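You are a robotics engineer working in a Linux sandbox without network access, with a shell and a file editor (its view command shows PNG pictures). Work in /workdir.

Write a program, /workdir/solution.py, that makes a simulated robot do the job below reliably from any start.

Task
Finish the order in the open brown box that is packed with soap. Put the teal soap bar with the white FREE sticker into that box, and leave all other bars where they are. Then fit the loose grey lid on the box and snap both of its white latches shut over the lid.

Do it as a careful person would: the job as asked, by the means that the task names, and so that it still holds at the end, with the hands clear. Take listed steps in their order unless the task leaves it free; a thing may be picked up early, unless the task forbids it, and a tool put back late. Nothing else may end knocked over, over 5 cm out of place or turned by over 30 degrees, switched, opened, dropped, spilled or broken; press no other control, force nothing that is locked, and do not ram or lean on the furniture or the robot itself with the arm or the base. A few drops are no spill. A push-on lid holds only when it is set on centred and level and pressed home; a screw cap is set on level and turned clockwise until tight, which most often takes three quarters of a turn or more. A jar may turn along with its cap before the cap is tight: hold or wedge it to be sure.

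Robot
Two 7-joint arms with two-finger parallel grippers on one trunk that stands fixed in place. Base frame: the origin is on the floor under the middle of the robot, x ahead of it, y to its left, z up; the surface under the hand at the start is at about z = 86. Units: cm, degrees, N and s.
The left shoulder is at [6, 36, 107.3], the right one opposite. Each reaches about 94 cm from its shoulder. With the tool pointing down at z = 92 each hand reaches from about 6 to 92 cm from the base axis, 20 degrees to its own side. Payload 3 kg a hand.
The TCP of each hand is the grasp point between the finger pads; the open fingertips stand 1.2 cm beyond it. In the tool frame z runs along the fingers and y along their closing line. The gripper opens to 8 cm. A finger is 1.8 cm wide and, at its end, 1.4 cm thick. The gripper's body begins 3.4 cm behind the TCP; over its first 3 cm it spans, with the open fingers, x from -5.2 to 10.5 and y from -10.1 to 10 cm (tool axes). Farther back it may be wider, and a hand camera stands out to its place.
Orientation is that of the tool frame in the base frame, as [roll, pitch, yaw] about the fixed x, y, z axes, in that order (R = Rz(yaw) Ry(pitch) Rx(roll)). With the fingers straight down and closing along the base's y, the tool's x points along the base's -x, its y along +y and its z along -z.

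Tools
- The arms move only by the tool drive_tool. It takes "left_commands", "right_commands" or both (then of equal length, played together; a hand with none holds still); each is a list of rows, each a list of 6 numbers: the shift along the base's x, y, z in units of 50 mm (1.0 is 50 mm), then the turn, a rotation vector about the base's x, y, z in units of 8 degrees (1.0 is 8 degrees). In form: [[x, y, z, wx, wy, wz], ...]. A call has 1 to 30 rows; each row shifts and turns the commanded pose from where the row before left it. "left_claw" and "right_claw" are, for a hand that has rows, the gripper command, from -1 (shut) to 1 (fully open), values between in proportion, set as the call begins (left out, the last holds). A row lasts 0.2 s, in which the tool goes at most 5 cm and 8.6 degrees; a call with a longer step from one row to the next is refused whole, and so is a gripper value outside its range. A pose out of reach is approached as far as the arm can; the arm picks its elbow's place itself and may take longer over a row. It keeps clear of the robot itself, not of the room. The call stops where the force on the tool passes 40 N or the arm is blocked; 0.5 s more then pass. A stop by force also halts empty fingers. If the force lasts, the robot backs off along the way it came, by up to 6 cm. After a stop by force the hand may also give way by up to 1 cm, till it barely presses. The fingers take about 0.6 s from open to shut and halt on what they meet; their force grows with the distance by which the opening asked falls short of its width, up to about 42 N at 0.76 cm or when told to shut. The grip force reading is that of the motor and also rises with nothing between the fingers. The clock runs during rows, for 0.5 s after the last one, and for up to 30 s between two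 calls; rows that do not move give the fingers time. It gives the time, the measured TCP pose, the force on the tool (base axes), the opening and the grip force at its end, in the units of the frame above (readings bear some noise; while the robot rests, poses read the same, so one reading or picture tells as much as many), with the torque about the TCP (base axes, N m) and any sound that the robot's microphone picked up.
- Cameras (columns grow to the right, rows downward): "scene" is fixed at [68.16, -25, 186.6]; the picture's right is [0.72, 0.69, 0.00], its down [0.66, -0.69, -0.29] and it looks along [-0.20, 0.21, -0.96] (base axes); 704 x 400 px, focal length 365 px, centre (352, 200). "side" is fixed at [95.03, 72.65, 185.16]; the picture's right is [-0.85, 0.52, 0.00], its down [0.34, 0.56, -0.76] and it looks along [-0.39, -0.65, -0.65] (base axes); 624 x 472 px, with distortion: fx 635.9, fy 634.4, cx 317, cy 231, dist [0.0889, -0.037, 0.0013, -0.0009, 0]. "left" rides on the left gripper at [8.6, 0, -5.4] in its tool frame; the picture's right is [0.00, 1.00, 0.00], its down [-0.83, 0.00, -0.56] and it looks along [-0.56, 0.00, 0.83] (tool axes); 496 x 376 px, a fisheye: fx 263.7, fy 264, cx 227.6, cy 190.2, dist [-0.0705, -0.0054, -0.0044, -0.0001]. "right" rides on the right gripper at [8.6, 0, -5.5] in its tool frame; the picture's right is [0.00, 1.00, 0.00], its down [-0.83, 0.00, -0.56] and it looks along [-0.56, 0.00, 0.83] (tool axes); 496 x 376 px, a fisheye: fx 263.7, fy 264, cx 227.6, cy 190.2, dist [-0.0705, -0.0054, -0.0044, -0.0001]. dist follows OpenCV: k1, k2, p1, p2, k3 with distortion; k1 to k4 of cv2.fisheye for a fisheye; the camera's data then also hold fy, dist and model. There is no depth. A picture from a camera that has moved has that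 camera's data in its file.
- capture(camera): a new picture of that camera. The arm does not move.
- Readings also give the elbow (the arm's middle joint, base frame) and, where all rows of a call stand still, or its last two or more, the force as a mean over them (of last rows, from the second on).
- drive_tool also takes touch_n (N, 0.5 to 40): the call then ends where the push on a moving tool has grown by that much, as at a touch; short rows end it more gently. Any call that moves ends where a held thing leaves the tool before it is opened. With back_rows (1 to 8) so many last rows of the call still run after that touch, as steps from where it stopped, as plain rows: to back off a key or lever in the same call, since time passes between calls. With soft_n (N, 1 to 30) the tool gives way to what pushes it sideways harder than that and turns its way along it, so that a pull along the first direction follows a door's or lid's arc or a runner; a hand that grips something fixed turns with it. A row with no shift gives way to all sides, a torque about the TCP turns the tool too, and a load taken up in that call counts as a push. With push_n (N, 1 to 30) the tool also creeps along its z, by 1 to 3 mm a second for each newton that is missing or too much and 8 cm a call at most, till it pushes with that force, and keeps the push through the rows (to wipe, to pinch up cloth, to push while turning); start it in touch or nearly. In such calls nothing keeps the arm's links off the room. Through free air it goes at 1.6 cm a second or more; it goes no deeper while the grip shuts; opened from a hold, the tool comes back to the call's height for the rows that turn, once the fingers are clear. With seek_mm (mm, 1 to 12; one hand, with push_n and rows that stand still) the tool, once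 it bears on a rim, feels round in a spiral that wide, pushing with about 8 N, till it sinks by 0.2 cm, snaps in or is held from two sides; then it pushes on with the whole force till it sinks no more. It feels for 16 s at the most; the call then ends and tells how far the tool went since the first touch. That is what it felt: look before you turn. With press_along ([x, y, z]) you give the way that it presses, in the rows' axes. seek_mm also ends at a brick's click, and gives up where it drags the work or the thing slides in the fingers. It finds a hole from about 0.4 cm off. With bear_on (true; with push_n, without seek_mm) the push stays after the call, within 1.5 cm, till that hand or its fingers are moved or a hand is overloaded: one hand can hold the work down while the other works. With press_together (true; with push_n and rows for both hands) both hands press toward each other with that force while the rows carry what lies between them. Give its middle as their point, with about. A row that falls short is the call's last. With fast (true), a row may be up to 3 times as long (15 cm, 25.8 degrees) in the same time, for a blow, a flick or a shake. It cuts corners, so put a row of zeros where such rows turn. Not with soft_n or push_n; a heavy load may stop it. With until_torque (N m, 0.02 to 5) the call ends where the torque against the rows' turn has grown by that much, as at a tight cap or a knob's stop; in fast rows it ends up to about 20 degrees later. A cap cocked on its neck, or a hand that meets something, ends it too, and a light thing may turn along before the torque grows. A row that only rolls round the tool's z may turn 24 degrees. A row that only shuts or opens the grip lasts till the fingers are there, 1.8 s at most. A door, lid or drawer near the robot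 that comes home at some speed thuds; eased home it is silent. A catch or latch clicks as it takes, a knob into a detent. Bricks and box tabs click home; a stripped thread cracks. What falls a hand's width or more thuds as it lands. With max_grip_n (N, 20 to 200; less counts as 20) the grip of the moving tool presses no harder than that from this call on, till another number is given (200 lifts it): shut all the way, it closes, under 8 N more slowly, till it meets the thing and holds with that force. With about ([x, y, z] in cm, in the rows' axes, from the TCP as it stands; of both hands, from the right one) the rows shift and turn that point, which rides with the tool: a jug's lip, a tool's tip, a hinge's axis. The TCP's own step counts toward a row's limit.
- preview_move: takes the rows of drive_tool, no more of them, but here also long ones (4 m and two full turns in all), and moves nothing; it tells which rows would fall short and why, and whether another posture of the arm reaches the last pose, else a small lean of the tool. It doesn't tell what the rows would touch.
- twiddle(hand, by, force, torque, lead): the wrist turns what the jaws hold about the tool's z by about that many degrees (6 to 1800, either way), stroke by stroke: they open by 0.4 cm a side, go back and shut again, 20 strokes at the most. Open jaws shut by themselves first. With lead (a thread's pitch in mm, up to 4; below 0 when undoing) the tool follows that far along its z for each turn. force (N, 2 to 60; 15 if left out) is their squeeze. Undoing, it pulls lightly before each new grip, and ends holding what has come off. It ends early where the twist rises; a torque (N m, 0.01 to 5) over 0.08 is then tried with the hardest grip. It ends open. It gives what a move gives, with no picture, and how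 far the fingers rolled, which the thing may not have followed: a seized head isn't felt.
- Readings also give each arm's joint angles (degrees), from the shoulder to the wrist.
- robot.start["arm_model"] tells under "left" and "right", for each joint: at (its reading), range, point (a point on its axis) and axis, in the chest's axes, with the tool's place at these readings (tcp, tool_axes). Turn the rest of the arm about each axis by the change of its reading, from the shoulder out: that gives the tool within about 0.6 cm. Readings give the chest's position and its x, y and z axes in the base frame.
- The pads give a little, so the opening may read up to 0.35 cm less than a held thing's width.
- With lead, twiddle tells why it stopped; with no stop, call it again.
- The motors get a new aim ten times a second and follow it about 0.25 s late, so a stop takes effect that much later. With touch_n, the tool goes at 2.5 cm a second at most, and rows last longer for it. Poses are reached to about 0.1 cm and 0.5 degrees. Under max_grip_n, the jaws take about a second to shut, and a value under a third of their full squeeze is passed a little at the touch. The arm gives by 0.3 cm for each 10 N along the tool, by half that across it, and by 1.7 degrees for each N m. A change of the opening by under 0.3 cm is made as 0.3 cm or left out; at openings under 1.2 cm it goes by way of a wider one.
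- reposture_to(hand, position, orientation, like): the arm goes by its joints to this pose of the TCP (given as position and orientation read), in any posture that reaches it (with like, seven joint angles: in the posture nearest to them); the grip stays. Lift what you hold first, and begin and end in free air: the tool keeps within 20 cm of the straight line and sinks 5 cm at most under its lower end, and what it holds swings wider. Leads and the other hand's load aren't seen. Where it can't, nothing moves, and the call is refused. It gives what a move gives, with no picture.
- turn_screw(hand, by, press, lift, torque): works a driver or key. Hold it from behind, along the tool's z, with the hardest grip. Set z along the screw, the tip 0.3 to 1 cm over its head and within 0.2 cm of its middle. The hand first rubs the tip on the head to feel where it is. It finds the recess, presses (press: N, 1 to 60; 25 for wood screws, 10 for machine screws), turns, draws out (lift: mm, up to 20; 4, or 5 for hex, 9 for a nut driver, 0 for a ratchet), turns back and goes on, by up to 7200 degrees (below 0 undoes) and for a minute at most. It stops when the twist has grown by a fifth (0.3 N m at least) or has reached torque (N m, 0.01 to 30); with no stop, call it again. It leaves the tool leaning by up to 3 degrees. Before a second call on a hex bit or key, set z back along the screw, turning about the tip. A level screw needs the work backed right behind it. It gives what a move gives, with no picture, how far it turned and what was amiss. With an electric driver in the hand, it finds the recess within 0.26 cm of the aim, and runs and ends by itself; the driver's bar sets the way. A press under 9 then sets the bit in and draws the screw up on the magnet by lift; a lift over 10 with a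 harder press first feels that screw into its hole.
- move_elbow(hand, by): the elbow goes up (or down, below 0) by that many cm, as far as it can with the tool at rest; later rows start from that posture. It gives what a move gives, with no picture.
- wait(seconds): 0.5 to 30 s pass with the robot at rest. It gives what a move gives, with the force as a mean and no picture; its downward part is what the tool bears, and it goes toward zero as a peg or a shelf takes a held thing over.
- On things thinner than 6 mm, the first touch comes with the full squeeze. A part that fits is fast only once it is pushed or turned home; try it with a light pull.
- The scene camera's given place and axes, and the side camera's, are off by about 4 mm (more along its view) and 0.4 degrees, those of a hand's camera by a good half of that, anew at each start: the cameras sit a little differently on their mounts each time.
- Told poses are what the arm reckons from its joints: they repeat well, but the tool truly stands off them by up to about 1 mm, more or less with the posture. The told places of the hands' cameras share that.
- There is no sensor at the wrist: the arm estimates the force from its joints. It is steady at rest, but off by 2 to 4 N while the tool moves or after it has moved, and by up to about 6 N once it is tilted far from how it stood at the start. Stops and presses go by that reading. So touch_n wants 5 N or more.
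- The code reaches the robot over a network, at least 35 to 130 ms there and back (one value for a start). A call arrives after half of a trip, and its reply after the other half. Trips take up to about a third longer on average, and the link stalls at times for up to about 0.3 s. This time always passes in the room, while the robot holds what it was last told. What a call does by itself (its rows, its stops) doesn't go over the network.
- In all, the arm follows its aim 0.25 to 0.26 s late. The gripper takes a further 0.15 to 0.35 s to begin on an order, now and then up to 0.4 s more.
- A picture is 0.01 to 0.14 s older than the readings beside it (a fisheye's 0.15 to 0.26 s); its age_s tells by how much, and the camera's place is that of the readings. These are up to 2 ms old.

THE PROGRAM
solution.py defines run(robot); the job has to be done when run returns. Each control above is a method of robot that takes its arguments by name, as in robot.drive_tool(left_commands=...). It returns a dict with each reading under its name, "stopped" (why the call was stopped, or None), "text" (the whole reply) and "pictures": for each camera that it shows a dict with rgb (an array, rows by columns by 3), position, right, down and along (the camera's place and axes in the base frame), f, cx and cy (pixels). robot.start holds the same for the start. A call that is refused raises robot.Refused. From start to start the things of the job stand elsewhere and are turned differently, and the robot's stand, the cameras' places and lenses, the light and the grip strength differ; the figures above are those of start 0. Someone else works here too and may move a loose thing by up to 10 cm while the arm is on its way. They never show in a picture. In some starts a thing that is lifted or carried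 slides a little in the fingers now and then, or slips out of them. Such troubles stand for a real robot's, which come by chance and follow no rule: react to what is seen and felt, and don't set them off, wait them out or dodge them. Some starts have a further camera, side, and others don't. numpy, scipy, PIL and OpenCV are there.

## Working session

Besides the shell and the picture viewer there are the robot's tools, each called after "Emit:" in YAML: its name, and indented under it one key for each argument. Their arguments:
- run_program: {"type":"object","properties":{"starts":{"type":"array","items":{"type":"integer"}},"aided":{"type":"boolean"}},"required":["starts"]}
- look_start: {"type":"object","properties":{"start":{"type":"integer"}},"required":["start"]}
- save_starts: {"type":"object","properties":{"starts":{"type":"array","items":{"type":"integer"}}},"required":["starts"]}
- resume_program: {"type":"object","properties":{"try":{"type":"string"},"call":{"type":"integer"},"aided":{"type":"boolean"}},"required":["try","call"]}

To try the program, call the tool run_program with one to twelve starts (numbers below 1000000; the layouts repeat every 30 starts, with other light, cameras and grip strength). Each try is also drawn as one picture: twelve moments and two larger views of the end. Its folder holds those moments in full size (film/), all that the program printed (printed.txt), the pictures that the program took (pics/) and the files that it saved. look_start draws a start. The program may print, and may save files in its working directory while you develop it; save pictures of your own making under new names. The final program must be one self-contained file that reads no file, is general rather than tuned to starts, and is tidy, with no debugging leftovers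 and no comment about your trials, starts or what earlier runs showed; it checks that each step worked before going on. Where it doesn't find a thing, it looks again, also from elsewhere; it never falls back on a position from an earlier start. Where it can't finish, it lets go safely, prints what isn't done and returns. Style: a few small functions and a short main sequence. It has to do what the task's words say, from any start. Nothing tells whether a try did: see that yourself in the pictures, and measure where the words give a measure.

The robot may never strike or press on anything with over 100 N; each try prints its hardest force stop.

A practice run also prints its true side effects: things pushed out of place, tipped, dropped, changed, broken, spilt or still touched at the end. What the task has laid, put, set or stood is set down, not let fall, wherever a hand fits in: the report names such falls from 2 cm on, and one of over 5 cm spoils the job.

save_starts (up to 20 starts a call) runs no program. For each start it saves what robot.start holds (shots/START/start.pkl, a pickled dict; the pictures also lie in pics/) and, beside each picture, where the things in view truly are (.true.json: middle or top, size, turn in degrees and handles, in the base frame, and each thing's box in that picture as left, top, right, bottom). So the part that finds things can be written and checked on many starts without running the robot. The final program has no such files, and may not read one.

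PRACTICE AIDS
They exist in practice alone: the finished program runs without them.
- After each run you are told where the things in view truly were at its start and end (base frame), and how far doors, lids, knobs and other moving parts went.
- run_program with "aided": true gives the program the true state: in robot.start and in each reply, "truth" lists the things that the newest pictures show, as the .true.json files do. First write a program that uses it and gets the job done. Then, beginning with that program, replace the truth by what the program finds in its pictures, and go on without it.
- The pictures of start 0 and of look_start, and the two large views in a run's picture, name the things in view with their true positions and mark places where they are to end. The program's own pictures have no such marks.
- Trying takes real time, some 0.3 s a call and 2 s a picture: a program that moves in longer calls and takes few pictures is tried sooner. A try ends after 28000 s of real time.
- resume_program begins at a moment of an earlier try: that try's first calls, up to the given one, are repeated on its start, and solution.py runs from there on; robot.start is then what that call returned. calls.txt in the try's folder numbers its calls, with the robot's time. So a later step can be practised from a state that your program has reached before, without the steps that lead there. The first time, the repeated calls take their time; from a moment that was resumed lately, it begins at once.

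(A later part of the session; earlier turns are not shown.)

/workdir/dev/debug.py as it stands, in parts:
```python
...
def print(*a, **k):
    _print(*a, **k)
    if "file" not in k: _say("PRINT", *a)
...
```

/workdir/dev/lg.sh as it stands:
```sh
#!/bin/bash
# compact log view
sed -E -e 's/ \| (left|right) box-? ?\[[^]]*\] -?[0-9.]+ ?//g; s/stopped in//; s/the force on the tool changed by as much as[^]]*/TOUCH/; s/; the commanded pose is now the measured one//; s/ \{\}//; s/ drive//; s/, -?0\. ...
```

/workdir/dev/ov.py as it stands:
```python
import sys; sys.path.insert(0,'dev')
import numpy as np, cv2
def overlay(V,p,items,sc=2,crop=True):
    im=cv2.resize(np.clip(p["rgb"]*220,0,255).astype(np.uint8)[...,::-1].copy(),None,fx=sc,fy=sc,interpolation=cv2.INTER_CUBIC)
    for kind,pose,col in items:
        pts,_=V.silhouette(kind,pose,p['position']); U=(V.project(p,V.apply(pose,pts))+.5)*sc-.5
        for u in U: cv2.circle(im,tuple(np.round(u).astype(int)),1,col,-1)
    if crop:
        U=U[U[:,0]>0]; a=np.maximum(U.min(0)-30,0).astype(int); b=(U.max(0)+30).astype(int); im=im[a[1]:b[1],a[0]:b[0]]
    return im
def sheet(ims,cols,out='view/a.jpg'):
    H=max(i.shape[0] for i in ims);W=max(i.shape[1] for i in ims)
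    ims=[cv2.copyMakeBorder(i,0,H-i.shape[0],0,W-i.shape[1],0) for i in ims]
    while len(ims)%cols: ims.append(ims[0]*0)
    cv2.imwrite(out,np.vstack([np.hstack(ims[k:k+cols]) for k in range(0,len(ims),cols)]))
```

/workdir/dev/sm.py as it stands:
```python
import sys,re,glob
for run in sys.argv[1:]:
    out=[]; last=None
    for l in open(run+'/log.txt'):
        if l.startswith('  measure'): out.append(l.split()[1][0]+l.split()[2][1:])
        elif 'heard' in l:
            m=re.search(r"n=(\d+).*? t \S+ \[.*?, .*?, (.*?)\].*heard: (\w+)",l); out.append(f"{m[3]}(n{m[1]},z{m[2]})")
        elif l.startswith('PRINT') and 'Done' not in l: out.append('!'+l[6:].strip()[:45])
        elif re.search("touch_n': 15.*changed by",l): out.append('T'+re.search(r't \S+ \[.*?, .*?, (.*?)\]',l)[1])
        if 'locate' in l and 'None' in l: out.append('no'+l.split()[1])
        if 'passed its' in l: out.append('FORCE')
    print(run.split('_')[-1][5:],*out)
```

```bash
cd /workdir && python3 dev/sm.py runs/016_* ; bash dev/lg.sh runs/016_start47/log.txt | head -150
```

```text
1 nobar b.00 l.78 l.72 snap(n9,z101.12) l.98 click(n11,z102.1) click(n7,z102.39)
2 b.00 l.82 l.74 snap(n9,z101.11) l.00 click(n7,z102.38) click(n6,z102.32)
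47 thud(n7,z99.64) !pack_bar: what the left hand held slipped out FORCE b.00 !fit_lid: the lid does not show where it shoul b.00 l.80 l.76 snap(n9,z100.77) l.00 click(n12,z102.13) click(n7,z102.37)
51 b.00 l.74 l.74 snap(n9,z100.73) l.00 click(n7,z102.47) click(n7,z102.36)
60 thud(n9,z100.87) !pack_bar: what the left hand held slipped out b.00 l.79 l.75 snap(n9,z101.01) l.00 click(n7,z102.29) click(n11,z102.07)
76 b.00 l.75 l.72 snap(n9,z101.12) l.97 click(n7,z102.31) click(n7,z102.36)
 left n=3 t 1.2 [48.01,23.99,122.97] [-179.6,-14.9,179.7] F [-0.8,-0.1,-0.2] op 7.99 el [7.3,35.41,139.91] 
 right n=3 t 2.5 [47.99,-13.89,122.97] [-179.6,-15.0,179.9] F [2.4,-2.2,0.0] op 7.99 el [10.09,-33.29,139.61] 
LOOK 01_left bar [77.7,27.1,87.0] -40.0 0 | box [73.7,-8.3,93.0] -88.0 0 | lid [49.0,-5.0,86.7] -90.0 0
LOOK 02_right bar [77.7,27.1,87.0] -40.0 0 | box [73.7,-8.3,93.0] -88.0 0 | lid [49.0,-5.0,86.7] -90.0 0
LOOK 03_scene bar [77.7,27.1,87.0] -40.0 0 | box [73.7,-8.3,93.0] -88.0 0 | lid [49.0,-5.0,86.7] -90.0 0
  locate box [73.2,-8.68,100.0,1.95] (7.6s)
 left n=17 t 11.4 [69.58,8.17,120.9] [179.9,14.8,92.1] F [-0.3,0.3,-0.2] op 7.99 el [24.99,30.2,133.31] 
LOOK 04_left bar [77.7,27.1,87.0] -40.0 0 | box [73.7,-8.3,93.0] -88.0 0 | lid [49.0,-5.0,86.7] -90.0 0
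  locate box [73.46,-7.47,100.0,2.32] (1.0s)
 right n=18 t 16.8 [70.63,-25.59,121.05] [179.9,14.9,-87.7] F [0.9,-0.4,0.8] op 7.99 el [23.5,-35.29,134.9] 
LOOK 05_right bar [77.7,27.1,87.0] -40.0 0 | box [73.7,-8.3,93.0] -88.0 0
  locate box [74.1,-8.74,100.0,1.73] (0.8s)
  watch box [73.78,-8.1,100.0,2.03] (19.8s)
LOOK 06_left bar [77.7,27.1,87.0] -40.0 0 | box [73.7,-8.3,93.0] -88.0 0
  bar_in_box False -0.06 (0.5s)
LOOK 07_right bar [77.7,27.1,87.0] -40.0 0 | box [73.7,-8.3,93.0] -88.0 0
  bar_in_box False -0.06 (0.2s)
 left n=17 t 22.6 [48.0,23.97,122.96] [-179.7,-15.0,179.9] F [1.5,0.9,-0.8] op 7.99 el [7.28,35.4,139.89] 
 right n=18 t 26.9 [48.0,-13.96,122.97] [179.9,-15.0,179.9] F [2.8,-1.0,0.2] op 7.99 el [10.01,-33.32,139.59] 
LOOK 08_left bar [77.7,27.1,87.0] -40.0 0 | box [73.7,-8.3,93.0] -88.0 0 | lid [49.0,-5.0,86.7] -90.0 0
LOOK 09_right bar [77.7,27.1,87.0] -40.0 0 | box [73.7,-8.3,93.0] -88.0 0 | lid [49.0,-5.0,86.7] -90.0 0
LOOK 10_scene bar [77.7,27.1,87.0] -40.0 0 | box [73.7,-8.3,93.0] -88.0 0 | lid [49.0,-5.0,86.7] -90.0 0
  locate bar [77.15,27.04,88.1,50.48] (12.9s)
 right n=18 t 38.8 [71.44,-25.12,121.01] [-179.9,15.1,-88.0] F [-0.6,0.4,0.8] op 7.99 el [24.3,-35.21,134.3] 
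 left n=1 {'left_claw': 1.0} t 39.7 [48.02,23.98,123.0] [-179.8,-15.0,179.7] F [0.6,-1.0,0.0] op 7.99 el [7.28,35.4,139.89] 
 left n=8 t 41.9 [77.06,27.05,111.06] [-179.9,-0.4,140.6] F [0.1,-0.7,0.3] op 7.99 el [29.61,33.3,129.7] 
 left n=3 t 43.1 [77.19,27.04,102.06] [180.0,0.4,140.8] F [-0.1,-0.9,0.0] op 7.99 el [30.01,33.4,129.3] 
LOOK 11_left bar [77.7,27.1,87.0] -40.0 0 | box [73.7,-8.3,93.0] -88.0 0
  locate bar [77.06,27.52,88.1,-129.76] (0.7s)
 left n=3 {'touch_n': 12} t 48.6 [77.12,27.51,92.08] [-180.0,-0.1,139.9] F [-0.4,-0.7,0.5] op 7.99 el [32.0,33.3,126.8] 
LOOK 12_left 
  locate bar [76.54,27.96,88.1,-129.7] (1.0s)
 left n=1 {'touch_n': 12} t 50.6 [76.54,27.96,90.97] [180.0,-0.1,140.5] F [0.0,-0.8,0.6] op 7.99 el [31.89,33.51,127.01] 
 left n=9 {'touch_n': 8} t 53.1 [76.55,27.97,87.36] [-180.0,-0.2,140.4] F [0.3,1.5,-0.1] op 7.99 el [33.0,33.41,125.51] 
 left n=1 {'left_claw': -1.0} t 54.9 [76.54,27.97,87.38] [179.8,0.1,140.0] F [-0.4,0.1,0.0] op 6.08 el [32.89,33.41,125.6] 
 left n=4 t 56.4 [76.5,28.0,95.34] [179.8,0.0,140.0] F [0.8,-1.1,-0.9] op 6.08 el [30.7,33.59,128.51] 
 left n=7 t 57.9 [73.78,24.43,99.64] [-179.7,0.0,118.8] F [1.6,-0.5,0.0] op 0.0 el [28.21,33.49,131.1] ['heard: thud',' row 4 (left hand): the held thing left the tool']
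PRINT pack_bar: what the left hand held slipped out
 left n=4 t 59.3 [73.72,24.44,113.03] [-179.7,0.1,118.8] F [1.7,-0.2,-0.5] op 0.0 el [26.49,33.48,132.59] 
 right n=18 t 63.7 [47.98,-13.97,123.02] [179.9,-15.0,-179.8] F [1.0,-3.4,0.7] op 7.99 el [9.99,-33.29,139.61] 
 left n=11 t 66.5 [48.03,24.0,122.96] [-180.0,-14.8,-179.6] F [0.3,1.5,-0.4] op 0.0 el [7.1,35.0,139.9] 
LOOK 13_left bar [76.3,25.0,87.0] -50.0 0 | box [73.7,-8.3,93.0] -88.0 0 | lid [49.0,-5.0,86.7] -90.0 0
LOOK 14_right bar [76.3,25.0,87.0] -50.0 0 | box [73.7,-8.3,93.0] -88.0 0 | lid [49.0,-5.0,86.7] -90.0 0
LOOK 15_scene bar [76.3,25.0,87.0] -50.0 0 | box [73.7,-8.3,93.0] -88.0 0 | lid [49.0,-5.0,86.7] -90.0 0
  locate box [72.94,-8.3,100.0,2.32] (4.0s)
 left n=17 t 75.0 [69.26,8.55,121.02] [179.7,14.6,91.9] F [1.2,0.9,-1.3] op 0.0 el [24.71,30.82,133.59] 
LOOK 16_left bar [76.3,25.0,87.0] -50.0 0 | box [73.7,-8.3,93.0] -88.0 0 | lid [49.0,-5.0,86.7] -90.0 0
  locate box [73.47,-7.6,100.0,2.43] (0.9s)
 right n=18 t 80.4 [70.75,-25.53,121.02] [180.0,14.9,-87.8] F [0.8,0.3,0.4] op 7.99 el [23.51,-35.21,134.8] 
LOOK 17_right bar [76.3,25.0,87.0] -50.0 0 | box [73.7,-8.3,93.0] -88.0 0
  locate box [74.03,-8.67,100.0,1.89] (0.9s)
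  watch box [73.75,-8.14,100.0,2.16] (16.0s)
LOOK 18_left bar [76.3,25.0,87.0] -50.0 0 | box [73.7,-8.3,93.0] -88.0 0
  bar_in_box False 0.23 (0.2s)
LOOK 19_right bar [76.3,25.0,87.0] -50.0 0 | box [73.7,-8.3,93.0] -88.0 0
  bar_in_box False -0.11 (0.2s)
 left n=17 t 86.5 [48.05,23.99,123.08] [-179.7,-14.7,179.9] F [1.9,-0.3,0.1] op 0.0 el [7.08,35.01,139.89] 
 right n=18 t 90.7 [48.02,-13.98,122.99] [179.9,-14.8,179.9] F [2.5,-2.5,2.3] op 7.99 el [10.0,-33.4,139.6] 
LOOK 20_left bar [76.3,25.0,87.0] -50.0 0 | box [73.7,-8.3,93.0] -88.0 0 | lid [49.0,-5.0,86.7] -90.0 0
LOOK 21_right bar [76.3,25.0,87.0] -50.0 0 | box [73.7,-8.3,93.0] -88.0 0 | lid [49.0,-5.0,86.7] -90.0 0
LOOK 22_scene bar [76.3,25.0,87.0] -50.0 0 | box [73.7,-8.3,93.0] -88.0 0 | lid [49.0,-5.0,86.7] -90.0 0
  locate bar [75.75,24.93,88.1,40.27] (6.0s)
 right n=18 t 101.4 [71.35,-25.34,120.98] [-179.9,14.9,-87.5] F [-0.1,-0.1,0.5] op 7.99 el [24.2,-35.19,134.4] 
 left n=1 {'left_claw': 1.0} t 102.8 [48.04,23.93,123.06] [-179.7,-14.7,179.8] F [-0.5,0.9,0.3] op 7.99 el [7.08,35.01,139.89] 
 left n=10 t 105.4 [75.8,24.97,110.94] [-179.8,-0.1,130.0] F [1.0,-1.2,-0.8] op 7.99 el [28.62,33.4,130.8] 
 left n=3 t 106.7 [75.67,24.93,102.14] [179.6,0.1,130.8] F [-0.4,-1.2,0.3] op 7.99 el [29.0,33.41,130.4] 
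LOOK 23_left bar [76.3,25.0,87.0] -50.0 0 | box [73.7,-8.3,93.0] -88.0 0
  locate bar [75.7,25.55,88.1,-140.16] (0.7s)
 left n=3 {'touch_n': 12} t 112.2 [75.69,25.55,91.96] [-180.0,-0.2,129.4] F [0.4,-0.7,-0.3] op 7.99 el [31.4,33.5,127.69] 
LOOK 24_left bar [76.3,25.0,87.0] -50.0 0 | box [73.7,-8.3,93.0] -88.0 0
  locate bar [75.31,26.03,88.1,-140.15] (0.6s)
 left n=1 {'touch_n': 12} t 114.0 [75.3,26.11,91.01] [-180.0,-0.2,129.9] F [0.9,-0.1,-0.3] op 7.99 el [31.38,33.69,127.79] 
 left n=9 {'touch_n': 8} t 116.5 [75.35,25.96,87.39] [-179.7,0.2,129.9] F [-0.3,-1.0,-0.3] op 7.99 el [32.48,33.69,126.3] 
 left n=1 {'left_claw': -1.0} t 118.2 [75.34,25.97,87.4] [-179.8,0.3,129.9] F [0.5,-1.2,-0.2] op 6.08 el [32.4,33.7,126.29] 
 left n=4 t 119.7 [75.31,25.96,95.36] [-179.7,0.2,129.9] F [1.3,-1.4,-1.9] op 6.08 el [30.21,33.89,129.21] 
 left n=6 t 121.5 [70.23,19.86,105.01] [179.9,0.1,92.3] F [-0.6,-0.6,-1.5] op 6.08 el [24.89,33.4,133.79] 
 left n=10 t 124.1 [71.02,-3.27,104.98] [179.8,0.0,92.2] F [0.4,-0.8,-1.4] op 6.08 el [30.98,23.39,124.11] 
 left n=30 {'touch_n': 6} t 131.2 [71.06,-3.35,96.52] [-179.7,0.2,92.2] F [0.8,-0.4,-0.4] op 6.08 el [31.91,23.71,123.0] [" row 30 (left hand): TOUCH]
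 left n=1 {'left_claw': 0.9199999999999999} t 132.4 [71.05,-3.35,96.52] [-179.7,0.2,92.2] F [0.8,-0.8,-1.5] op 7.69 el [31.91,23.71,123.0] 
 left n=3 t 133.7 [71.04,-3.33,104.53] [-179.8,-0.1,92.2] F [-0.2,-2.6,-0.1] op 7.69 el [31.19,23.42,123.92] 
 left n=2 t 134.7 [71.04,-3.21,111.92] [176.8,2.2,92.0] F [1.3,-0.3,-1.0] op 7.69 el [30.2,23.7,125.5] 
LOOK 25_left bar [71.1,-4.6,95.7] -88.0 0 | box [73.7,-8.3,93.0] -88.0 0
  bar_in_box True 0.23 (0.2s)
 left n=16 t 138.9 [48.01,23.96,122.94] [-179.9,-15.0,180.0] F [0.6,-0.8,-1.3] op 7.69 el [7.22,35.2,139.9] 
 right n=18 t 143.1 [48.0,-13.96,122.98] [180.0,-14.9,180.0] F [0.3,-1.7,1.7] op 7.99 el [10.01,-33.42,139.59] 
LOOK 26_left bar [71.1,-4.6,95.7] -88.0 0 | box [73.7,-8.3,93.0] -88.0 0 | lid [49.0,-5.0,86.7] -90.0 0
LOOK 27_right bar [71.1,-4.6,95.7] -88.0 0 | box [73.7,-8.3,93.0] -88.0 0 | lid [49.0,-5.0,86.7] -90.0 0
LOOK 28_scene bar [71.1,-4.6,95.7] -88.0 0 | box [73.7,-8.3,93.0] -88.0 0 | lid [49.0,-5.0,86.7] -90.0 0
  locate lid [48.25,-4.84,87.4,0.06] (4.8s)
 left n=17 t 152.3 [70.13,8.92,121.02] [-180.0,14.9,92.5] F [1.0,-0.4,0.0] op 7.69 el [25.5,30.6,133.0] 
 right n=1 {'right_claw': 0.19999999999999996} t 153.5 [48.03,-13.95,122.98] [179.9,-14.9,-179.8] F [1.5,-1.6,1.7] op 4.8 el [10.1,-33.41,139.6] 
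 right n=15 t 157.1 [45.18,-8.95,111.4] [-179.6,-0.2,-90.1] F [0.0,-0.8,1.8] op 4.8 el [5.39,-34.5,139.9] 
LOOK 29_right bar [71.1,-4.6,95.7] -88.0 0 | box [73.7,-8.3,93.0] -88.0 0 | lid [49.0,-5.0,86.7] -90.0 0
  locate lid [49.32,-5.36,87.4,-0.29] (1.3s)
 right n=6 {'touch_n': 12} t 167.5 [39.22,-5.24,91.27] [179.9,0.0,-90.2] F [1.1,-1.2,1.5] op 4.8 el [11.81,-30.51,138.99] 
 right n=9 {'touch_n': 8} t 170.0 [39.34,-5.29,87.82] [179.9,0.0,-90.3] F [0.7,-0.7,1.8] op 4.8 el [14.49,-29.29,138.1] 
 right n=1 {'right_claw': -1.0} t 171.1 [39.39,-5.3,87.82] [-179.9,0.0,-90.3] F [0.6,0.0,2.0] op 2.18 el [14.49,-29.29,138.1] ['stops so far: 1,the hardest at 40 N',' row 1 (right hand): the force on the tool passed its limit at 4
 right n=9 t 173.6 [39.37,-5.28,105.02] [-179.9,0.1,-90.3] F [-0.4,-0.2,0.6] op 2.23 el [4.39,-34.29,139.89] ['stops so far: 1,the hardest at 40 N']
 right n=3 t 174.8 [38.73,-9.46,105.0] [-179.8,0.2,-87.9] F [-0.2,-0.4,0.4] op 2.23 el [1.71,-36.09,139.69] ['stops so far: 1,the hardest at 40 N']
 left n=1 t 175.7 [70.13,8.78,120.97] [180.0,15.0,92.2] F [0.9,0.2,-0.3] op 7.69 el [25.51,30.59,132.9] ['stops so far: 1,the hardest at 40 N']
LOOK 30_left bar [71.1,-4.6,95.7] -88.0 0 | box [73.7,-8.3,93.0] -88.0 0 | lid [49.4,-5.0,86.7] -90.0 0
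  locate box [73.46,-7.49,100.0,2.37] (1.0s)
LOOK 31_left bar [71.1,-4.6,95.7] -88.0 0 | box [73.7,-8.3,93.0] -88.0 0 | lid [49.4,-5.0,86.7] -90.0 0
  measure box 1.00 [73.45,-7.5,99.68,2.33,0.02,0.59] (0.8s)
 right n=10 t 180.4 [63.53,-7.97,105.02] [179.6,0.5,-87.8] F [-0.1,-2.1,0.3] op 2.23 el [21.8,-29.41,135.1] ['stops so far: 1,the hardest at 40 N']
 right n=2 t 181.5 [63.42,-7.89,102.76] [-179.8,0.5,-87.3] F [1.3,-0.2,0.5] op 2.23 el [22.1,-29.28,134.9] ['stops so far: 1,the hardest at 40 N']
LOOK 32_left bar [71.1,-4.6,95.7] -88.0 0 | box [73.7,-8.3,93.0] -88.0 0
PRINT fit_lid: the lid does not show where it should be
 right n=1 t 183.6 [63.43,-7.89,105.01] [-179.8,0.5,-87.3] F [1.2,-1.4,0.4] op 2.23 el [21.59,-29.39,135.2] ['stops so far: 1,the hardest at 40 N']
 right n=10 t 186.2 [39.42,-5.28,105.02] [-179.6,0.2,-90.6] F [1.3,-1.4,0.6] op 2.23 el [4.3,-34.41,139.9] ['stops so far: 1,the hardest at 40 N']
 right n=30 {'touch_n': 6} t 192.8 [39.45,-5.32,93.31] [179.8,0.1,-90.0] F [0.3,0.5,2.6] op 2.23 el [10.51,-31.18,139.28] ['stops so far: 1,the hardest at 40 N']
 right n=15 {'touch_n': 6} t 196.4 [39.49,-5.25,88.6] [179.7,0.1,-90.0] F [-1.2,-1.6,2.6] op 2.24 el [14.0,-29.59,138.3] ['stops so far: 1,the hardest at 40 N'," row 15 (right hand): TOUCH]
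 right n=1 {'right_claw': -0.039999999999999925} t 197.6 [39.37,-5.25,88.61] [179.7,0.1,-90.0] F [0.2,-1.1,0.1] op 3.84 el [13.9,-29.58,138.31] ['stops so far: 1,the hardest at 40 N']
 right n=3 t 198.9 [39.35,-5.33,96.65] [179.8,0.1,-90.0] F [1.5,0.2,1.3] op 3.84 el [8.3,-32.19,139.71] ['stops so far: 1,the hardest at 40 N']
 right n=5 t 200.5 [39.38,-5.38,113.01] [179.8,0.1,-90.0] F [-0.1,-0.6,-0.1] op 3.84 el [2.48,-35.39,139.79] ['stops so far: 1,the hardest at 40 N']
 left n=17 t 204.5 [48.05,24.01,122.99] [179.9,-15.1,-180.0] F [0.8,0.6,-1.0] op 7.69 el [7.3,35.1,139.91] ['stops so far: 1,the hardest at 40 N']
 right n=16 t 208.4 [48.01,-13.96,122.86] [-179.9,-15.2,179.8] F [-0.5,-0.2,-0.4] op 3.84 el [10.1,-33.29,139.6] ['stops so far: 1,the hardest at 40 N']
LOOK 33_left bar [71.1,-4.6,95.7] -88.0 0 | box [73.7,-8.3,93.0] -88.0 0 | lid [49.4,-5.0,86.7] -90.0 0
LOOK 34_right bar [71.1,-4.6,95.7] -88.0 0 | box [73.7,-8.3,93.0] -88.0 0 | lid [49.4,-5.0,86.7] -90.0 0
LOOK 35_scene bar [71.1,-4.6,95.7] -88.0 0 | box [73.7,-8.3,93.0] -88.0 0 | lid [49.4,-5.0,86.7] -90.0 0
  locate lid [49.16,-5.56,87.4,0.2] (5.1s)
 left n=17 t 218.0 [70.07,8.83,121.03] [-179.7,15.2,92.5] F [1.0,0.1,-0.1] op 7.69 el [25.6,30.59,132.9] ['stops so far: 1,the hardest at 40 N']
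 right n=1 {'right_claw': 0.19999999999999996} t 219.3 [48.04,-13.95,122.85] [-179.9,-15.1,179.9] F [-0.3,0.1,1.3] op 4.83 el [10.1,-33.29,139.6] ['stops so far: 1,the hardest at 40 N']
 right n=16 t 223.1 [46.19,-9.63,111.4] [179.9,-0.1,-89.8] F [1.9,0.3,1.9] op 4.83 el [5.91,-34.31,139.89] ['stops so far: 1,the hardest at 40 N']
LOOK 36_right bar [71.1,-4.6,95.7] -88.0 0 | box [73.7,-8.3,93.0] -88.0 0 | lid [49.4,-5.0,86.7] -90.0 0
  locate lid [49.68,-5.38,87.4,-0.34] (0.7s)
 right n=6 {'touch_n': 12} t 233.3 [39.58,-5.3,91.24] [179.9,0.3,-90.5] F [0.3,-0.2,0.6] op 4.83 el [11.99,-30.5,138.9] ['stops so far: 1,the hardest at 40 N']
 right n=9 {'touch_n': 8} t 235.7 [39.7,-5.27,87.82] [-179.9,-0.1,-89.9] F [-0.7,0.7,5.9] op 4.82 el [14.7,-29.31,138.09] ['stops so far: 1,the hardest at 40 N']
 right n=1 {'right_claw': -1.0} t 237.5 [39.67,-5.25,87.87] [-179.8,0.0,-90.0] F [1.4,0.0,4.6] op 2.18 el [14.63,-29.29,138.09] ['stops so far: 1,the hardest at 40 N']
 right n=9 t 240.0 [39.67,-5.32,104.83] [179.8,-0.1,-90.0] F [1.1,-0.1,-1.8] op 2.18 el [4.61,-33.99,139.9] ['stops so far: 1,the hardest at 40 N']
 right n=3 t 241.2 [38.78,-9.49,104.96] [-179.8,-0.3,-88.0] F [1.1,-1.3,-1.6] op 2.18 el [1.7,-35.79,139.69] ['stops so far: 1,the hardest at 40 N']
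 left n=1 t 242.1 [70.12,8.7,120.96] [180.0,15.0,92.3] F [1.3,-0.3,-1.0] op 7.69 el [25.51,30.61,132.9] ['stops so far: 1,the hardest at 40 N']
LOOK 37_left bar [71.1,-4.6,95.7] -88.0 0 | box [73.7,-8.3,93.0] -88.0 0 | lid [48.7,-8.7,103.8] -88.0 0
  locate box [73.46,-7.52,100.0,2.25] (0.7s)
LOOK 38_left bar [71.1,-4.6,95.7] -88.0 0 | box [73.7,-8.3,93.0] -88.0 0 | lid [48.7,-8.7,103.8] -88.0 0
  measure box 1.00 [73.46,-7.52,99.65,2.27,-0.05,0.48] (0.7s)
 right n=10 t 246.4 [63.49,-7.95,105.05] [-179.8,0.6,-87.9] F [0.4,-0.1,-0.7] op 2.18 el [21.69,-29.61,135.2] ['stops so far: 1,the hardest at 40 N']
 right n=2 t 247.4 [63.47,-7.92,102.66] [-179.9,0.6,-87.3] F [1.2,-0.3,-0.1] op 2.18 el [22.2,-29.41,134.91] ['stops so far: 1,the hardest at 40 N']
LOOK 39_left bar [71.1,-4.6,95.7] -88.0 0 | box [73.7,-8.3,93.0] -88.0 0 | lid [73.4,-7.0,101.5] -87.0 1
  measure lid 0.80 [73.2,-6.32,101.8,2.6,0.55,0.71] (0.9s)
 right n=1 t 249.3 [63.69,-9.11,103.28] [-179.5,0.7,-87.8] F [0.8,-0.6,-0.1] op 2.18 el [21.8,-29.8,135.2] ['stops so far: 1,the hardest at 40 N']
LOOK 40_left bar [71.1,-4.6,95.7] -88.0 0 | box [73.7,-8.3,93.0] -88.0 0 | lid [73.6,-8.3,102.2] -88.0 1
  measure lid 0.76 [73.38,-7.6,102.44,2.13,-0.48,0.92] (1.5s)
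 right n=1 t 251.7 [63.79,-9.07,103.33] [-179.6,0.1,-87.8] F [0.4,-1.2,-2.1] op 2.18 el [22.01,-29.7,135.1] ['stops so far: 1,the hardest at 40 N']
 right n=9 {'touch_n': 8} t 254.1 [63.73,-9.06,100.77] [-179.8,-0.1,-87.7] F [-1.4,-1.4,0.2] op 2.18 el [22.69,-29.51,134.6] ['heard: snap','stops so far: 1,the hardest at 40 N'," row 9 (right hand): TOUCH]
 right n=1 {'right_claw': -0.05499999999999994} t 255.4 [63.81,-9.05,100.76] [-179.8,-0.1,-87.7] F [-0.1,-0.4,0.8] op 3.78 el [22.81,-29.5,134.61] ['stops so far: 1,the hardest at 40 N']
 right n=3 t 256.6 [63.8,-9.05,108.77] [179.8,0.0,-87.7] F [-0.2,-0.2,-0.6] op 3.78 el [21.08,-30.01,135.6] ['stops so far: 1,the hardest at 40 N']
 right n=6 t 258.6 [71.12,-24.6,121.01] [-179.7,15.1,-87.4] F [1.1,0.2,-0.5] op 3.78 el [23.88,-34.81,134.61] ['stops so far: 1,the hardest at 40 N']
LOOK 41_left bar [71.1,-4.6,95.7] -88.0 0 | box [73.7,-8.3,93.0] -88.0 0 | lid [73.7,-8.3,99.6] -88.0 0
  measure lid 1.00 [73.44,-7.5,99.86,2.38,-0.0,0.15] (1.5s)
```

```bash
cd /workdir && for r in runs/01[1-6]_*; do echo -n "$r: "; bash dev/lg.sh $r/log.txt | grep -B1 -E "claw': -1.0.* op 2\.[0-9]+" | sed -E 's/el \[.*\] //' | awk '{printf "%s | ", $0}' | sed -E "s/\{[^}]*\}//g; s/ t [0-9.]+//g" | cut -c1-330; echo; done; grep -n "passed its limit" runs/016_start47/log.txt | cut -c1-900
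```

```text
runs/011_start33:  right n=9  [29.14,-10.09,87.83] [-179.9,-0.2,-90.4] F [-0.1,-0.4,1.1] op 4.8  |  right n=1  [29.16,-10.08,87.84] [-179.8,-0.1,-90.5] F [-0.4,-1.0,3.1] op 2.16  | 

runs/011_start35:  right n=9  [33.85,-9.99,87.82] [-179.9,-0.1,-90.5] F [-1.5,-0.1,3.4] op 4.81  |  right n=1  [33.84,-10.0,87.83] [-179.9,-0.1,-90.5] F [-1.2,1.3,1.1] op 2.16  | 

runs/011_start39:  right n=9  [34.11,-10.05,87.8] [-179.9,0.1,-90.4] F [1.1,-0.9,1.9] op 4.8  |  right n=1  [34.15,-10.01,87.8] [-179.8,-0.1,-90.5] F [0.6,0.5,3.7] op 2.18  | 

runs/011_start47:  right n=9  [39.37,-5.26,87.81] [-179.9,0.0,-90.1] F [0.2,-1.1,2.7] op 4.79  |  right n=1  [39.39,-5.22,87.82] [-179.7,0.1,-90.6] F [0.3,-1.0,4.6] op 2.18  | 

runs/011_start51: 
runs/011_start60:  right n=9  [34.11,-9.61,87.83] [-179.9,0.1,-90.3] F [0.0,0.0,1.5] op 4.81  |  right n=1  [34.09,-9.63,87.82] [180.0,0.1,-90.3] F [-0.1,-0.1,1.4] op 2.18  | 

runs/011_start61:  right n=9  [39.08,-0.07,87.86] [179.8,0.1,-90.0] F [-1.0,0.2,2.5] op 4.78  |  right n=1  [39.07,-0.11,87.86] [-180.0,0.2,-90.0] F [-0.6,1.0,2.1] op 2.17  | 

runs/011_start62:  right n=9  [33.9,-4.63,87.86] [179.9,0.1,-90.0] F [0.1,0.4,1.7] op 4.8 [" row 9 (right hand): TOUCH] |  right n=1  [33.9,-4.63,87.86] [179.9,0.1,-90.5] F [-0.2,0.8,1.6] op 2.18  | 

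runs/012_start51:  right n=9  [33.94,-10.1,87.82] [-179.7,0.0,-90.6] F [-0.5,0.2,0.4] op 4.8 [" row 9 (right hand): TOUCH] |  right n=1  [33.94,-10.1,87.85] [-179.7,0.1,-90.6] F [-0.1,0.4,0.0] op 2.17  | 

runs/012_start65:  right n=9  [34.15,-10.0,87.82] [180.0,0.2,-90.3] F [0.3,-1.6,3.8] op 4.79  |  right n=1  [34.18,-9.98,87.83] [-179.9,0.3,-90.0] F [0.3,-0.9,3.5] op 2.18  | 

runs/012_start66:  right n=9  [29.21,-10.34,87.83] [179.9,-0.2,-90.3] F [-0.6,-0.5,4.3] op 4.79  |  right n=1  [29.25,-10.31,87.84] [179.8,0.1,-90.3] F [-0.3,-0.8,6.2] op 2.17  | 

runs/012_start67:  right n=9  [29.11,-10.03,87.84] [179.9,0.2,-89.7] F [-0.3,0.0,2.1] op 4.81  |  right n=1  [29.04,-10.0,87.86] [179.9,0.2,-89.8] F [0.9,-0.2,4.2] op 2.16  | 

runs/012_start68:  right n=9  [28.96,-10.06,87.81] [179.9,0.1,-90.3] F [-0.2,0.2,1.1] op 4.8 [" row 9 (right hand): TOUCH] |  right n=1  [28.95,-10.06,87.81] [179.9,0.2,-90.2] F [-0.9,0.1,1.7] op 2.17  | 

runs/012_start70:  right n=9  [33.9,-10.05,87.76] [179.9,0.0,-90.0] F [-1.1,-1.0,2.5] op 4.79  |  right n=1  [33.89,-10.06,87.77] [179.9,0.0,-90.0] F [0.1,-0.4,-1.7] op 2.17  | 

runs/012_start71:  right n=9  [34.13,-5.3,87.81] [179.9,0.0,-90.3] F [1.2,0.4,2.3] op 4.79  |  right n=1  [34.12,-5.31,87.81] [179.9,0.0,-90.3] F [0.6,-0.1,2.0] op 2.16  | 

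runs/012_start73:  right n=9  [28.94,0.1,87.84] [-179.8,0.0,-90.1] F [-1.3,1.3,2.8] op 4.76  |  right n=1  [28.99,0.13,87.88] [-179.9,0.3,-90.2] F [-1.4,0.0,0.6] op 2.18  | 

runs/012_start74:  right n=9  [29.23,0.16,87.8] [179.9,-0.3,-89.8] F [-0.7,-2.2,2.1] op 4.8  |  right n=1  [29.23,0.16,87.8] [179.9,-0.3,-89.8] F [-0.5,-1.5,0.9] op 2.17  | 

runs/012_start76:  right n=9  [28.89,-9.86,87.85] [179.8,-0.1,-90.5] F [0.8,0.8,0.3] op 4.81 [" row 9 (right hand): TOUCH] |  right n=1  [28.84,-9.88,87.85] [179.8,0.0,-90.5] F [0.7,-0.1,-0.2] op 2.16  | 

runs/013_start0:  right n=9  [34.01,-9.72,87.85] [-179.8,0.0,-89.6] F [2.0,-0.3,0.5] op 4.8 [" row 9 (right hand): TOUCH] |  right n=1  [34.0,-9.71,87.87] [-179.8,0.1,-89.7] F [2.0,0.0,-0.1] op 2.16  | 

runs/013_start1:  right n=9  [39.01,0.19,87.86] [-179.8,-0.1,-90.3] F [-0.7,-1.4,3.2] op 4.8  |  right n=1  [38.95,0.18,87.84] [-180.0,0.1,-90.4] F [-0.8,-0.6,3.2] op 2.16  | 

runs/013_start2:  right n=9  [34.04,-5.26,87.83] [180.0,0.0,-90.5] F [-1.4,-0.9,2.3] op 4.79  |  right n=1  [34.06,-5.25,87.83] [-179.9,0.0,-90.5] F [-2.1,-1.4,5.2] op 2.17  | 

runs/013_start6:  right n=9  [28.99,-10.03,87.8] [-179.9,0.1,-89.8] F [2.2,0.6,-0.6] op 4.79  |  right n=1  [28.98,-10.05,87.8] [179.9,-0.2,-89.8] F [1.1,0.4,0.9] op 2.18  | 

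runs/014_start0: 
runs/014_start1: 
runs/014_start2: 
runs/014_start6: 
runs/015_start0:  right n=9  [34.07,-9.61,87.85] [-179.9,0.1,-89.9] F [2.0,1.2,2.8] op 4.8  |  right n=1  [34.05,-9.62,87.87] [-179.5,0.1,-90.3] F [2.4,1.7,1.8] op 2.16  | -- |  right n=9  [56.04,-13.47,101.6] [180.0,0.2,-87.5] F [1.2,-0.6,0.6] op 4.76  |  right n=1  [56.04,-13.47,101.61] [180.0,0.2,-87.5] F [0.8,-0.6,0.0] op 2.16  | 

runs/015_start1:  right n=9  [39.08,0.05,87.86] [179.9,0.1,-90.0] F [-0.4,-0.9,2.1] op 4.8  |  right n=1  [39.05,0.06,87.87] [-179.7,0.2,-90.1] F [-1.1,-1.2,7.5] op 2.16  | -- |  right n=9  [61.87,-2.93,101.05] [-140.0,1.2,-89.1] F [-0.7,-1.8,-0.3] op 4.76  |  right n=1  [61.85,-2.92,101.07] [-140.0,1.2,-89.1] F [-0.7,-1.6,-0.3] op 2.16  | -- | 

runs/015_start2:  right n=9  [34.14,-5.23,87.84] [179.9,-0.3,-90.6] F [-1.6,-0.6,2.3] op 4.79  |  right n=1  [34.13,-5.24,87.85] [-180.0,-0.2,-90.5] F [-1.6,-0.4,0.8] op 2.17  | -- |  right n=9  [56.61,-10.08,101.18] [-139.9,-2.2,-85.3] F [-0.9,-0.1,1.3] op 4.79 [" row 9 (right hand): TOUCH] |  right n=1  [56.61,-10.08,101.16] [-140.0,-2.2,-85.3

runs/015_start6:  right n=9  [28.97,-9.91,87.8] [179.8,-0.2,-89.9] F [-0.5,0.6,1.9] op 4.79  |  right n=1  [28.96,-9.92,87.81] [179.9,-0.2,-89.9] F [-0.6,0.6,2.0] op 2.18  | -- |  right n=9  [45.54,-13.98,101.57] [179.8,0.0,-87.6] F [1.3,0.0,0.3] op 4.79  |  right n=1  [45.54,-13.97,101.57] [179.8,0.0,-87.6] F [1.2,-0.2,0.3] op 2.18  | 

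runs/016_start1:  right n=9  [39.12,0.14,87.84] [-179.8,0.2,-90.1] F [0.0,1.0,6.4] op 4.8  |  right n=1  [39.09,0.12,87.86] [-179.6,0.1,-90.3] F [-0.5,-0.4,10.6] op 2.16  | 

runs/016_start2:  right n=9  [34.1,-5.2,87.83] [-179.8,-0.1,-90.5] F [-0.7,-0.4,1.1] op 4.79  |  right n=1  [34.13,-5.21,87.85] [-179.6,0.0,-90.6] F [-0.2,0.2,1.5] op 2.17  | 

runs/016_start47:  right n=9  [39.34,-5.29,87.82] [179.9,0.0,-90.3] F [0.7,-0.7,1.8] op 4.8  |  right n=1  [39.39,-5.3,87.82] [-179.9,0.0,-90.3] F [0.6,0.0,2.0] op 2.18 ['stops so far: 1,the hardest at 40 N',' row 1 (right hand): the force on the tool passed its limit at 4 | -- |  right n=9  [39.7,-5.27,87.82] [-179.9,-0.1,-89.9] F [-0.7,0.7,5.9]

runs/016_start51:  right n=9  [33.92,-10.01,87.84] [-179.8,-0.2,-90.8] F [0.4,1.0,1.7] op 4.79  |  right n=1  [33.94,-10.02,87.87] [180.0,-0.1,-90.7] F [0.1,0.5,4.2] op 2.17  | 

runs/016_start60:  right n=9  [34.07,-9.99,87.79] [180.0,0.0,-90.3] F [-0.2,0.0,1.7] op 4.79  |  right n=1  [34.07,-9.99,87.8] [180.0,0.1,-90.3] F [0.4,0.0,0.1] op 2.18  | 

runs/016_start76:  right n=9  [28.83,-9.85,87.85] [180.0,0.0,-90.0] F [0.1,-0.5,2.8] op 4.81  |  right n=1  [28.78,-9.86,87.85] [-179.8,0.1,-90.2] F [0.5,-1.0,2.1] op 2.16  | 

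97: drive right n=1 {'right_claw': -1.0} t 171.1 [39.39, -5.3, 87.82] [-179.9, 0.0, -90.3] F [0.6, 0.0, 2.0] op 2.18 el [14.49, -29.29, 138.1] ['stops so far: 1, the hardest at 40 N', 'stopped in row 1 (right hand): the force on the tool passed its limit at 40 N (the readings are from after the stop); the commanded pose is now the measured one']
```

```bash
cd /workdir && cat dev/debug.py; ls runs/016_start47 runs/016_start47/pics | head -80; cat dev/h.py | head -60
```

```text
# ---- development logging (not part of the final program)
import pickle as _pk, time as _time
_log = open("log.txt", "w"); _truth = {}; _n = [0]
def _say(*a): print(*a, file=_log, flush=True)
def _fmt(p): return None if p is None else np.round(parts(p), 2).tolist()
class _Robot:
    def __init__(s, r): s.r = r; s.start = r.start; s.Refused = r.Refused
    def capture(s, camera):
        r = s.r.capture(camera=camera); _n[0] += 1
        T = [t for t in r.get("truth") or []]
        _pk.dump(dict(r["pictures"][camera], truth=T, state={k: v for k, v in r.items() if k not in ("pictures", "truth")}), open(f"{_n[0]:02d}_{camera}.pkl", "wb"))
        _say(f"LOOK {_n[0]:02d}_{camera}", " | ".join(f"{t['name'][:9]} {t['centre']} {t.get('yaw', t.get('now'))} {t.get('tilt', '')}" for t in T if t["name"] != "soap bar"))
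        return r
    def __getattr__(s, name):
        def call(**k):
            r = getattr(s.r, name)(**k)
            h = "left" if "left_commands" in k or k.get("hand") == "left" else "right"
            extra = [l for l in r["text"].split("\n") if not l.startswith(("left", "right", "clock", "chest"))]
            _say(f" {name[:5]} {h} n={len(k.get(h + '_commands', []))}", {a: b for a, b in k.items() if "commands" not in a}, "t", r["clock"], r[h + "_position"], r[h + "_orientation"], "F", r[h + "_wrist_force"], "op", r[h + "_opening"], "el", r[h + "_elbow"], extra or "")
            return r
        return call
def _wrap(name, show):
    f = globals()[name]
    def g(*a, **k):
        t = _time.time(); r = f(*a, **k); s = show(a, r)
        if s: _say(f"  {name}", s, f"({_time.time() - t:.1f}s)")
        return r
    globals()[name] = g
_wrap("locate", lambda a, r: f"{a[1].name} {_fmt(r)}")
_shares = []
_wrap("fit", lambda a, r: _shares.append(r[0]))
_wrap("measure", lambda a, r: f"{a[1].name} {max(_shares[-9:]):.2f} {_fmt(r)}")
_wrap("watch", lambda a, r: f"{a[1].name} {_fmt(r)}")
_margins = []
_wrap("sticker_margin", lambda a, r: _margins.append(r))
_wrap("bar_in_box", lambda a, r: f"{r} {_margins[-1] if r else max(_margins[-8:], default=0):.2f}")
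_wrap("latch_over_lid", lambda a, r: str(r))
_run = run
_print = print
def print(*a, **k):
    _print(*a, **k)
    if "file" not in k: _say("PRINT", *a)
def run(robot): _run(_Robot(robot))
runs/016_start47:
01_left.pkl
02_right.pkl
03_scene.pkl
04_left.pkl
05_right.pkl
06_left.pkl
07_right.pkl
08_left.pkl
09_right.pkl
10_scene.pkl
11_left.pkl
12_left.pkl
13_left.pkl
14_right.pkl
15_scene.pkl
16_left.pkl
17_right.pkl
18_left.pkl
19_right.pkl
20_left.pkl
21_right.pkl
22_scene.pkl
23_left.pkl
24_left.pkl
25_left.pkl
26_left.pkl
27_right.pkl
28_scene.pkl
29_right.pkl
30_left.pkl
31_left.pkl
32_left.pkl
33_left.pkl
34_right.pkl
35_scene.pkl
36_right.pkl
37_left.pkl
38_left.pkl
39_left.pkl
40_left.pkl
41_left.pkl
42_left.pkl
43_right.pkl
44_left.pkl
45_left.pkl
46_right.pkl
47_right.pkl
calls.txt
film
film.png
log.txt
pics
printed.txt
solution.py

runs/016_start47/pics:
000_left.json
000_left.png
000_right.json
000_right.png
000_scene.json
000_scene.png
000_side.json
000_side.png
003_left.json
003_left.png
004_right.json
004_right.png
005_scene.json
005_scene.png
008_left.json
008_left.png
011_right.json
011_right.png
012_left.json
012_left.png
013_right.json
013_right.png
017_left.json
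import sys,glob,pickle,re; sys.path.insert(0,'dev')
import main as V
from main import *
from ov import *
def L(f):
    p=pickle.load(open(f,'rb')); return dict(p,raw=p['rgb'],rgb=balanced(p['rgb']))
def hand(p,h):
    s=p['state']; return frame(*s[h+'_position'],*s[h+'_orientation'][::-1])@frame(pitch=180)
def T(p,n):
    for t in p['truth']:
        if t['name']==n: return t
def tpose(t,kind): 
    c=t['centre']; return frame(c[0],c[1],c[2]+kind.height/2,(t['yaw']+180)%180-90)
def f6(p): return np.round(parts(p),2).tolist()
def hands(run):
    """picture name -> {hand: pose} from the log"""
    cur={}; out={}
    for l in open(f'runs/{run}/log.txt'):
        m=re.match(r' drive (\w+) .* t \S+ (\[.*?\]) (\[.*?\]) F',l)
        if m: cur[m[1]]=frame(*eval(m[2]),*eval(m[3])[::-1])@frame(pitch=180)
        if l.startswith('LOOK'): out[l.split()[1]]=dict(cur)
    return out
```

```bash
cd /workdir && bash dev/lg.sh runs/015_start6/log.txt | grep -nE "LOOK|locate|PRINT" | cut -c1-170 | sed -n 18,50p; python3 - <<'E'
import pickle,glob
for r in sorted(glob.glob('runs/016_*'))+sorted(glob.glob('runs/012_*')):
    v=[]
    for f in sorted(glob.glob(r+'/*.pkl')):
        s=pickle.load(open(f,'rb'))['state']
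        if 2<s['right_opening']<2.4: v.append(s['right_grip_force'])
    print(r,v)
E
```

```text
27:  locate lid [38.85,-9.89,87.4,-0.15] (4.9s)
31:LOOK 12_right bar [44.4,23.7,87.0] -150.0 0 | box [63.7,-13.3,93.0] -88.0 0 | lid [39.0,-10.0,86.7] -90.0 0
32:  locate lid [38.93,-9.97,87.4,0.13] (1.2s)
39:PRINT drop at -8
45:LOOK 13_left bar [44.4,23.7,87.0] -150.0 0 | box [63.7,-13.3,93.0] -88.0 0 | lid [55.5,-13.7,100.5] -88.0 1
46:LOOK 14_right bar [44.4,23.7,87.0] -150.0 0 | box [63.7,-13.3,93.0] -88.0 0 | lid [55.5,-13.7,100.5] -88.0 1
47:LOOK 15_scene 
48:  locate lid None (5.4s)
49:  locate lid [55.44,-13.65,101.2,2.42] (3.6s)
53:LOOK 16_right bar [44.4,23.7,87.0] -150.0 0 | box [63.7,-13.3,93.0] -88.0 0 | lid [55.5,-13.7,100.5] -88.0 1
54:  locate lid [55.52,-13.65,101.2,2.13] (1.1s)
61:LOOK 17_left bar [44.4,23.7,87.0] -150.0 0 | box [63.7,-13.3,93.0] -88.0 0 | lid [38.6,-14.4,104.0] -88.0 2
62:  locate box [63.39,-13.3,100.0,2.12] (0.8s)
63:LOOK 18_left bar [44.4,23.7,87.0] -150.0 0 | box [63.7,-13.3,93.0] -88.0 0 | lid [38.6,-14.4,104.0] -88.0 2
67:LOOK 19_left bar [44.4,23.7,87.0] -150.0 0 | box [63.7,-13.3,93.0] -88.0 0 | lid [63.3,-13.4,102.2] -88.0 1
70:LOOK 20_left bar [44.4,23.7,87.0] -150.0 0 | box [63.7,-13.3,93.0] -88.0 0 | lid [63.7,-13.2,102.3] -88.0 0
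75:LOOK 21_left bar [44.4,23.7,87.0] -150.0 0 | box [63.7,-13.2,93.0] -88.0 0 | lid [63.6,-13.2,102.2] -88.0 0
78:LOOK 22_left bar [44.4,23.7,87.0] -150.0 0 | box [63.7,-13.2,93.0] -88.0 0 | lid [63.7,-13.1,102.3] -88.0 1
85:LOOK 23_left bar [44.4,23.7,87.0] -150.0 0 | box [63.7,-13.2,93.0] -88.0 0 | lid [63.7,-13.2,99.6] -88.0 0
87:PRINT fittedTraceback (most recent call last):
  File "<stdin>", line 6, in <module>
KeyError: 'right_opening'
```

```bash
cd /workdir && bash dev/lg.sh runs/015_start6/log.txt | head -32 | cut -c1-170; python3 - <<'E'
import pickle,glob
s=pickle.load(open('runs/016_start47/32_left.pkl','rb'))['state']
print(s)
E
```

```text
 left n=5 t 1.8 [47.97,24.06,123.01] [179.9,-14.9,-179.9] F [-0.8,1.4,-0.2] op 7.99 el [7.39,35.99,139.89] 
 right n=5 t 4.1 [48.02,-14.14,122.98] [-179.9,-14.9,179.9] F [0.2,0.1,0.7] op 7.99 el [9.9,-33.32,139.6] 
LOOK 01_left bar [44.4,23.7,87.0] -150.0 0 | box [63.7,-13.3,93.0] -88.0 0 | lid [39.0,-10.0,86.7] -90.0 0
LOOK 02_right bar [44.4,23.7,87.0] -150.0 0 | box [63.7,-13.3,93.0] -88.0 0 | lid [39.0,-10.0,86.7] -90.0 0
LOOK 03_scene bar [44.4,23.7,87.0] -150.0 0 | box [63.7,-13.3,93.0] -88.0 0 | lid [39.0,-10.0,86.7] -90.0 0
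  locate box [63.47,-13.28,100.0,2.48] (7.7s)
 left n=17 t 13.3 [59.75,3.57,121.04] [-179.9,15.0,92.4] F [0.0,-0.4,-0.3] op 7.99 el [16.79,30.59,137.61] 
LOOK 04_left bar [44.4,23.7,87.0] -150.0 0 | box [63.7,-13.3,93.0] -88.0 0
  locate box [63.27,-13.23,100.0,2.03] (0.9s)
 right n=18 t 19.2 [61.11,-30.22,120.99] [179.9,15.0,-87.7] F [0.6,0.0,-0.3] op 7.99 el [13.3,-36.01,139.08] 
LOOK 05_right bar [44.4,23.7,87.0] -150.0 0 | box [63.7,-13.3,93.0] -88.0 0
  locate box [63.68,-13.34,100.0,2.2] (1.0s)
  watch box [63.48,-13.29,100.0,2.12] (16.8s)
 left n=17 t 24.1 [47.96,23.99,122.98] [180.0,-15.0,-179.8] F [-1.0,-0.7,-0.8] op 7.99 el [7.39,35.9,139.9] 
 right n=18 t 28.4 [47.97,-14.02,122.95] [-179.9,-14.9,-179.9] F [0.2,0.3,0.5] op 7.99 el [10.01,-33.29,139.59] 
LOOK 06_left bar [44.4,23.7,87.0] -150.0 0 | box [63.7,-13.3,93.0] -88.0 0 | lid [39.0,-10.0,86.7] -90.0 0
LOOK 07_right bar [44.4,23.7,87.0] -150.0 0 | box [63.7,-13.3,93.0] -88.0 0 | lid [39.0,-10.0,86.7] -90.0 0
LOOK 08_scene bar [44.4,23.7,87.0] -150.0 0 | box [63.7,-13.3,93.0] -88.0 0 | lid [39.0,-10.0,86.7] -90.0 0
  locate lid None (8.6s)
  locate lid None (4.1s)
  locate lid None (3.7s)
 left n=4 t 43.7 [38.06,31.03,122.93] [-179.9,-15.0,180.0] F [0.0,-0.1,-1.0] op 7.99 el [-3.11,39.39,138.51] 
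 right n=4 t 45.1 [37.93,-6.99,123.03] [179.7,-15.2,179.8] F [1.3,0.6,1.2] op 7.99 el [3.9,-33.61,139.81] 
LOOK 09_left bar [44.4,23.7,87.0] -150.0 0 | box [63.7,-13.3,93.0] -88.0 0 | lid [39.0,-10.0,86.7] -90.0 0
LOOK 10_right bar [44.4,23.7,87.0] -150.0 0 | box [63.7,-13.3,93.0] -88.0 0 | lid [39.0,-10.0,86.7] -90.0 0
LOOK 11_scene bar [44.4,23.7,87.0] -150.0 0 | box [63.7,-13.3,93.0] -88.0 0 | lid [39.0,-10.0,86.7] -90.0 0
  locate lid [38.85,-9.89,87.4,-0.15] (4.9s)
 left n=17 t 54.3 [59.8,3.42,120.91] [179.8,14.9,91.9] F [-0.6,-0.6,-1.7] op 7.99 el [16.71,30.3,137.6] 
 right n=1 {'right_claw': 0.19999999999999996} t 55.7 [37.97,-7.02,123.02] [179.8,-15.1,179.9] F [0.3,1.0,0.1] op 4.79 el [3.9,-33.61,139.81] 
 right n=16 t 59.4 [35.83,-13.9,111.3] [-179.9,0.1,-90.2] F [1.1,-0.1,0.6] op 4.79 el [-3.69,-40.6,138.19] 
LOOK 12_right bar [44.4,23.7,87.0] -150.0 0 | box [63.7,-13.3,93.0] -88.0 0 | lid [39.0,-10.0,86.7] -90.0 0
  locate lid [38.93,-9.97,87.4,0.13] (1.2s)
{'stopped': None, 'text': 'taken', 'taken': ''}
```

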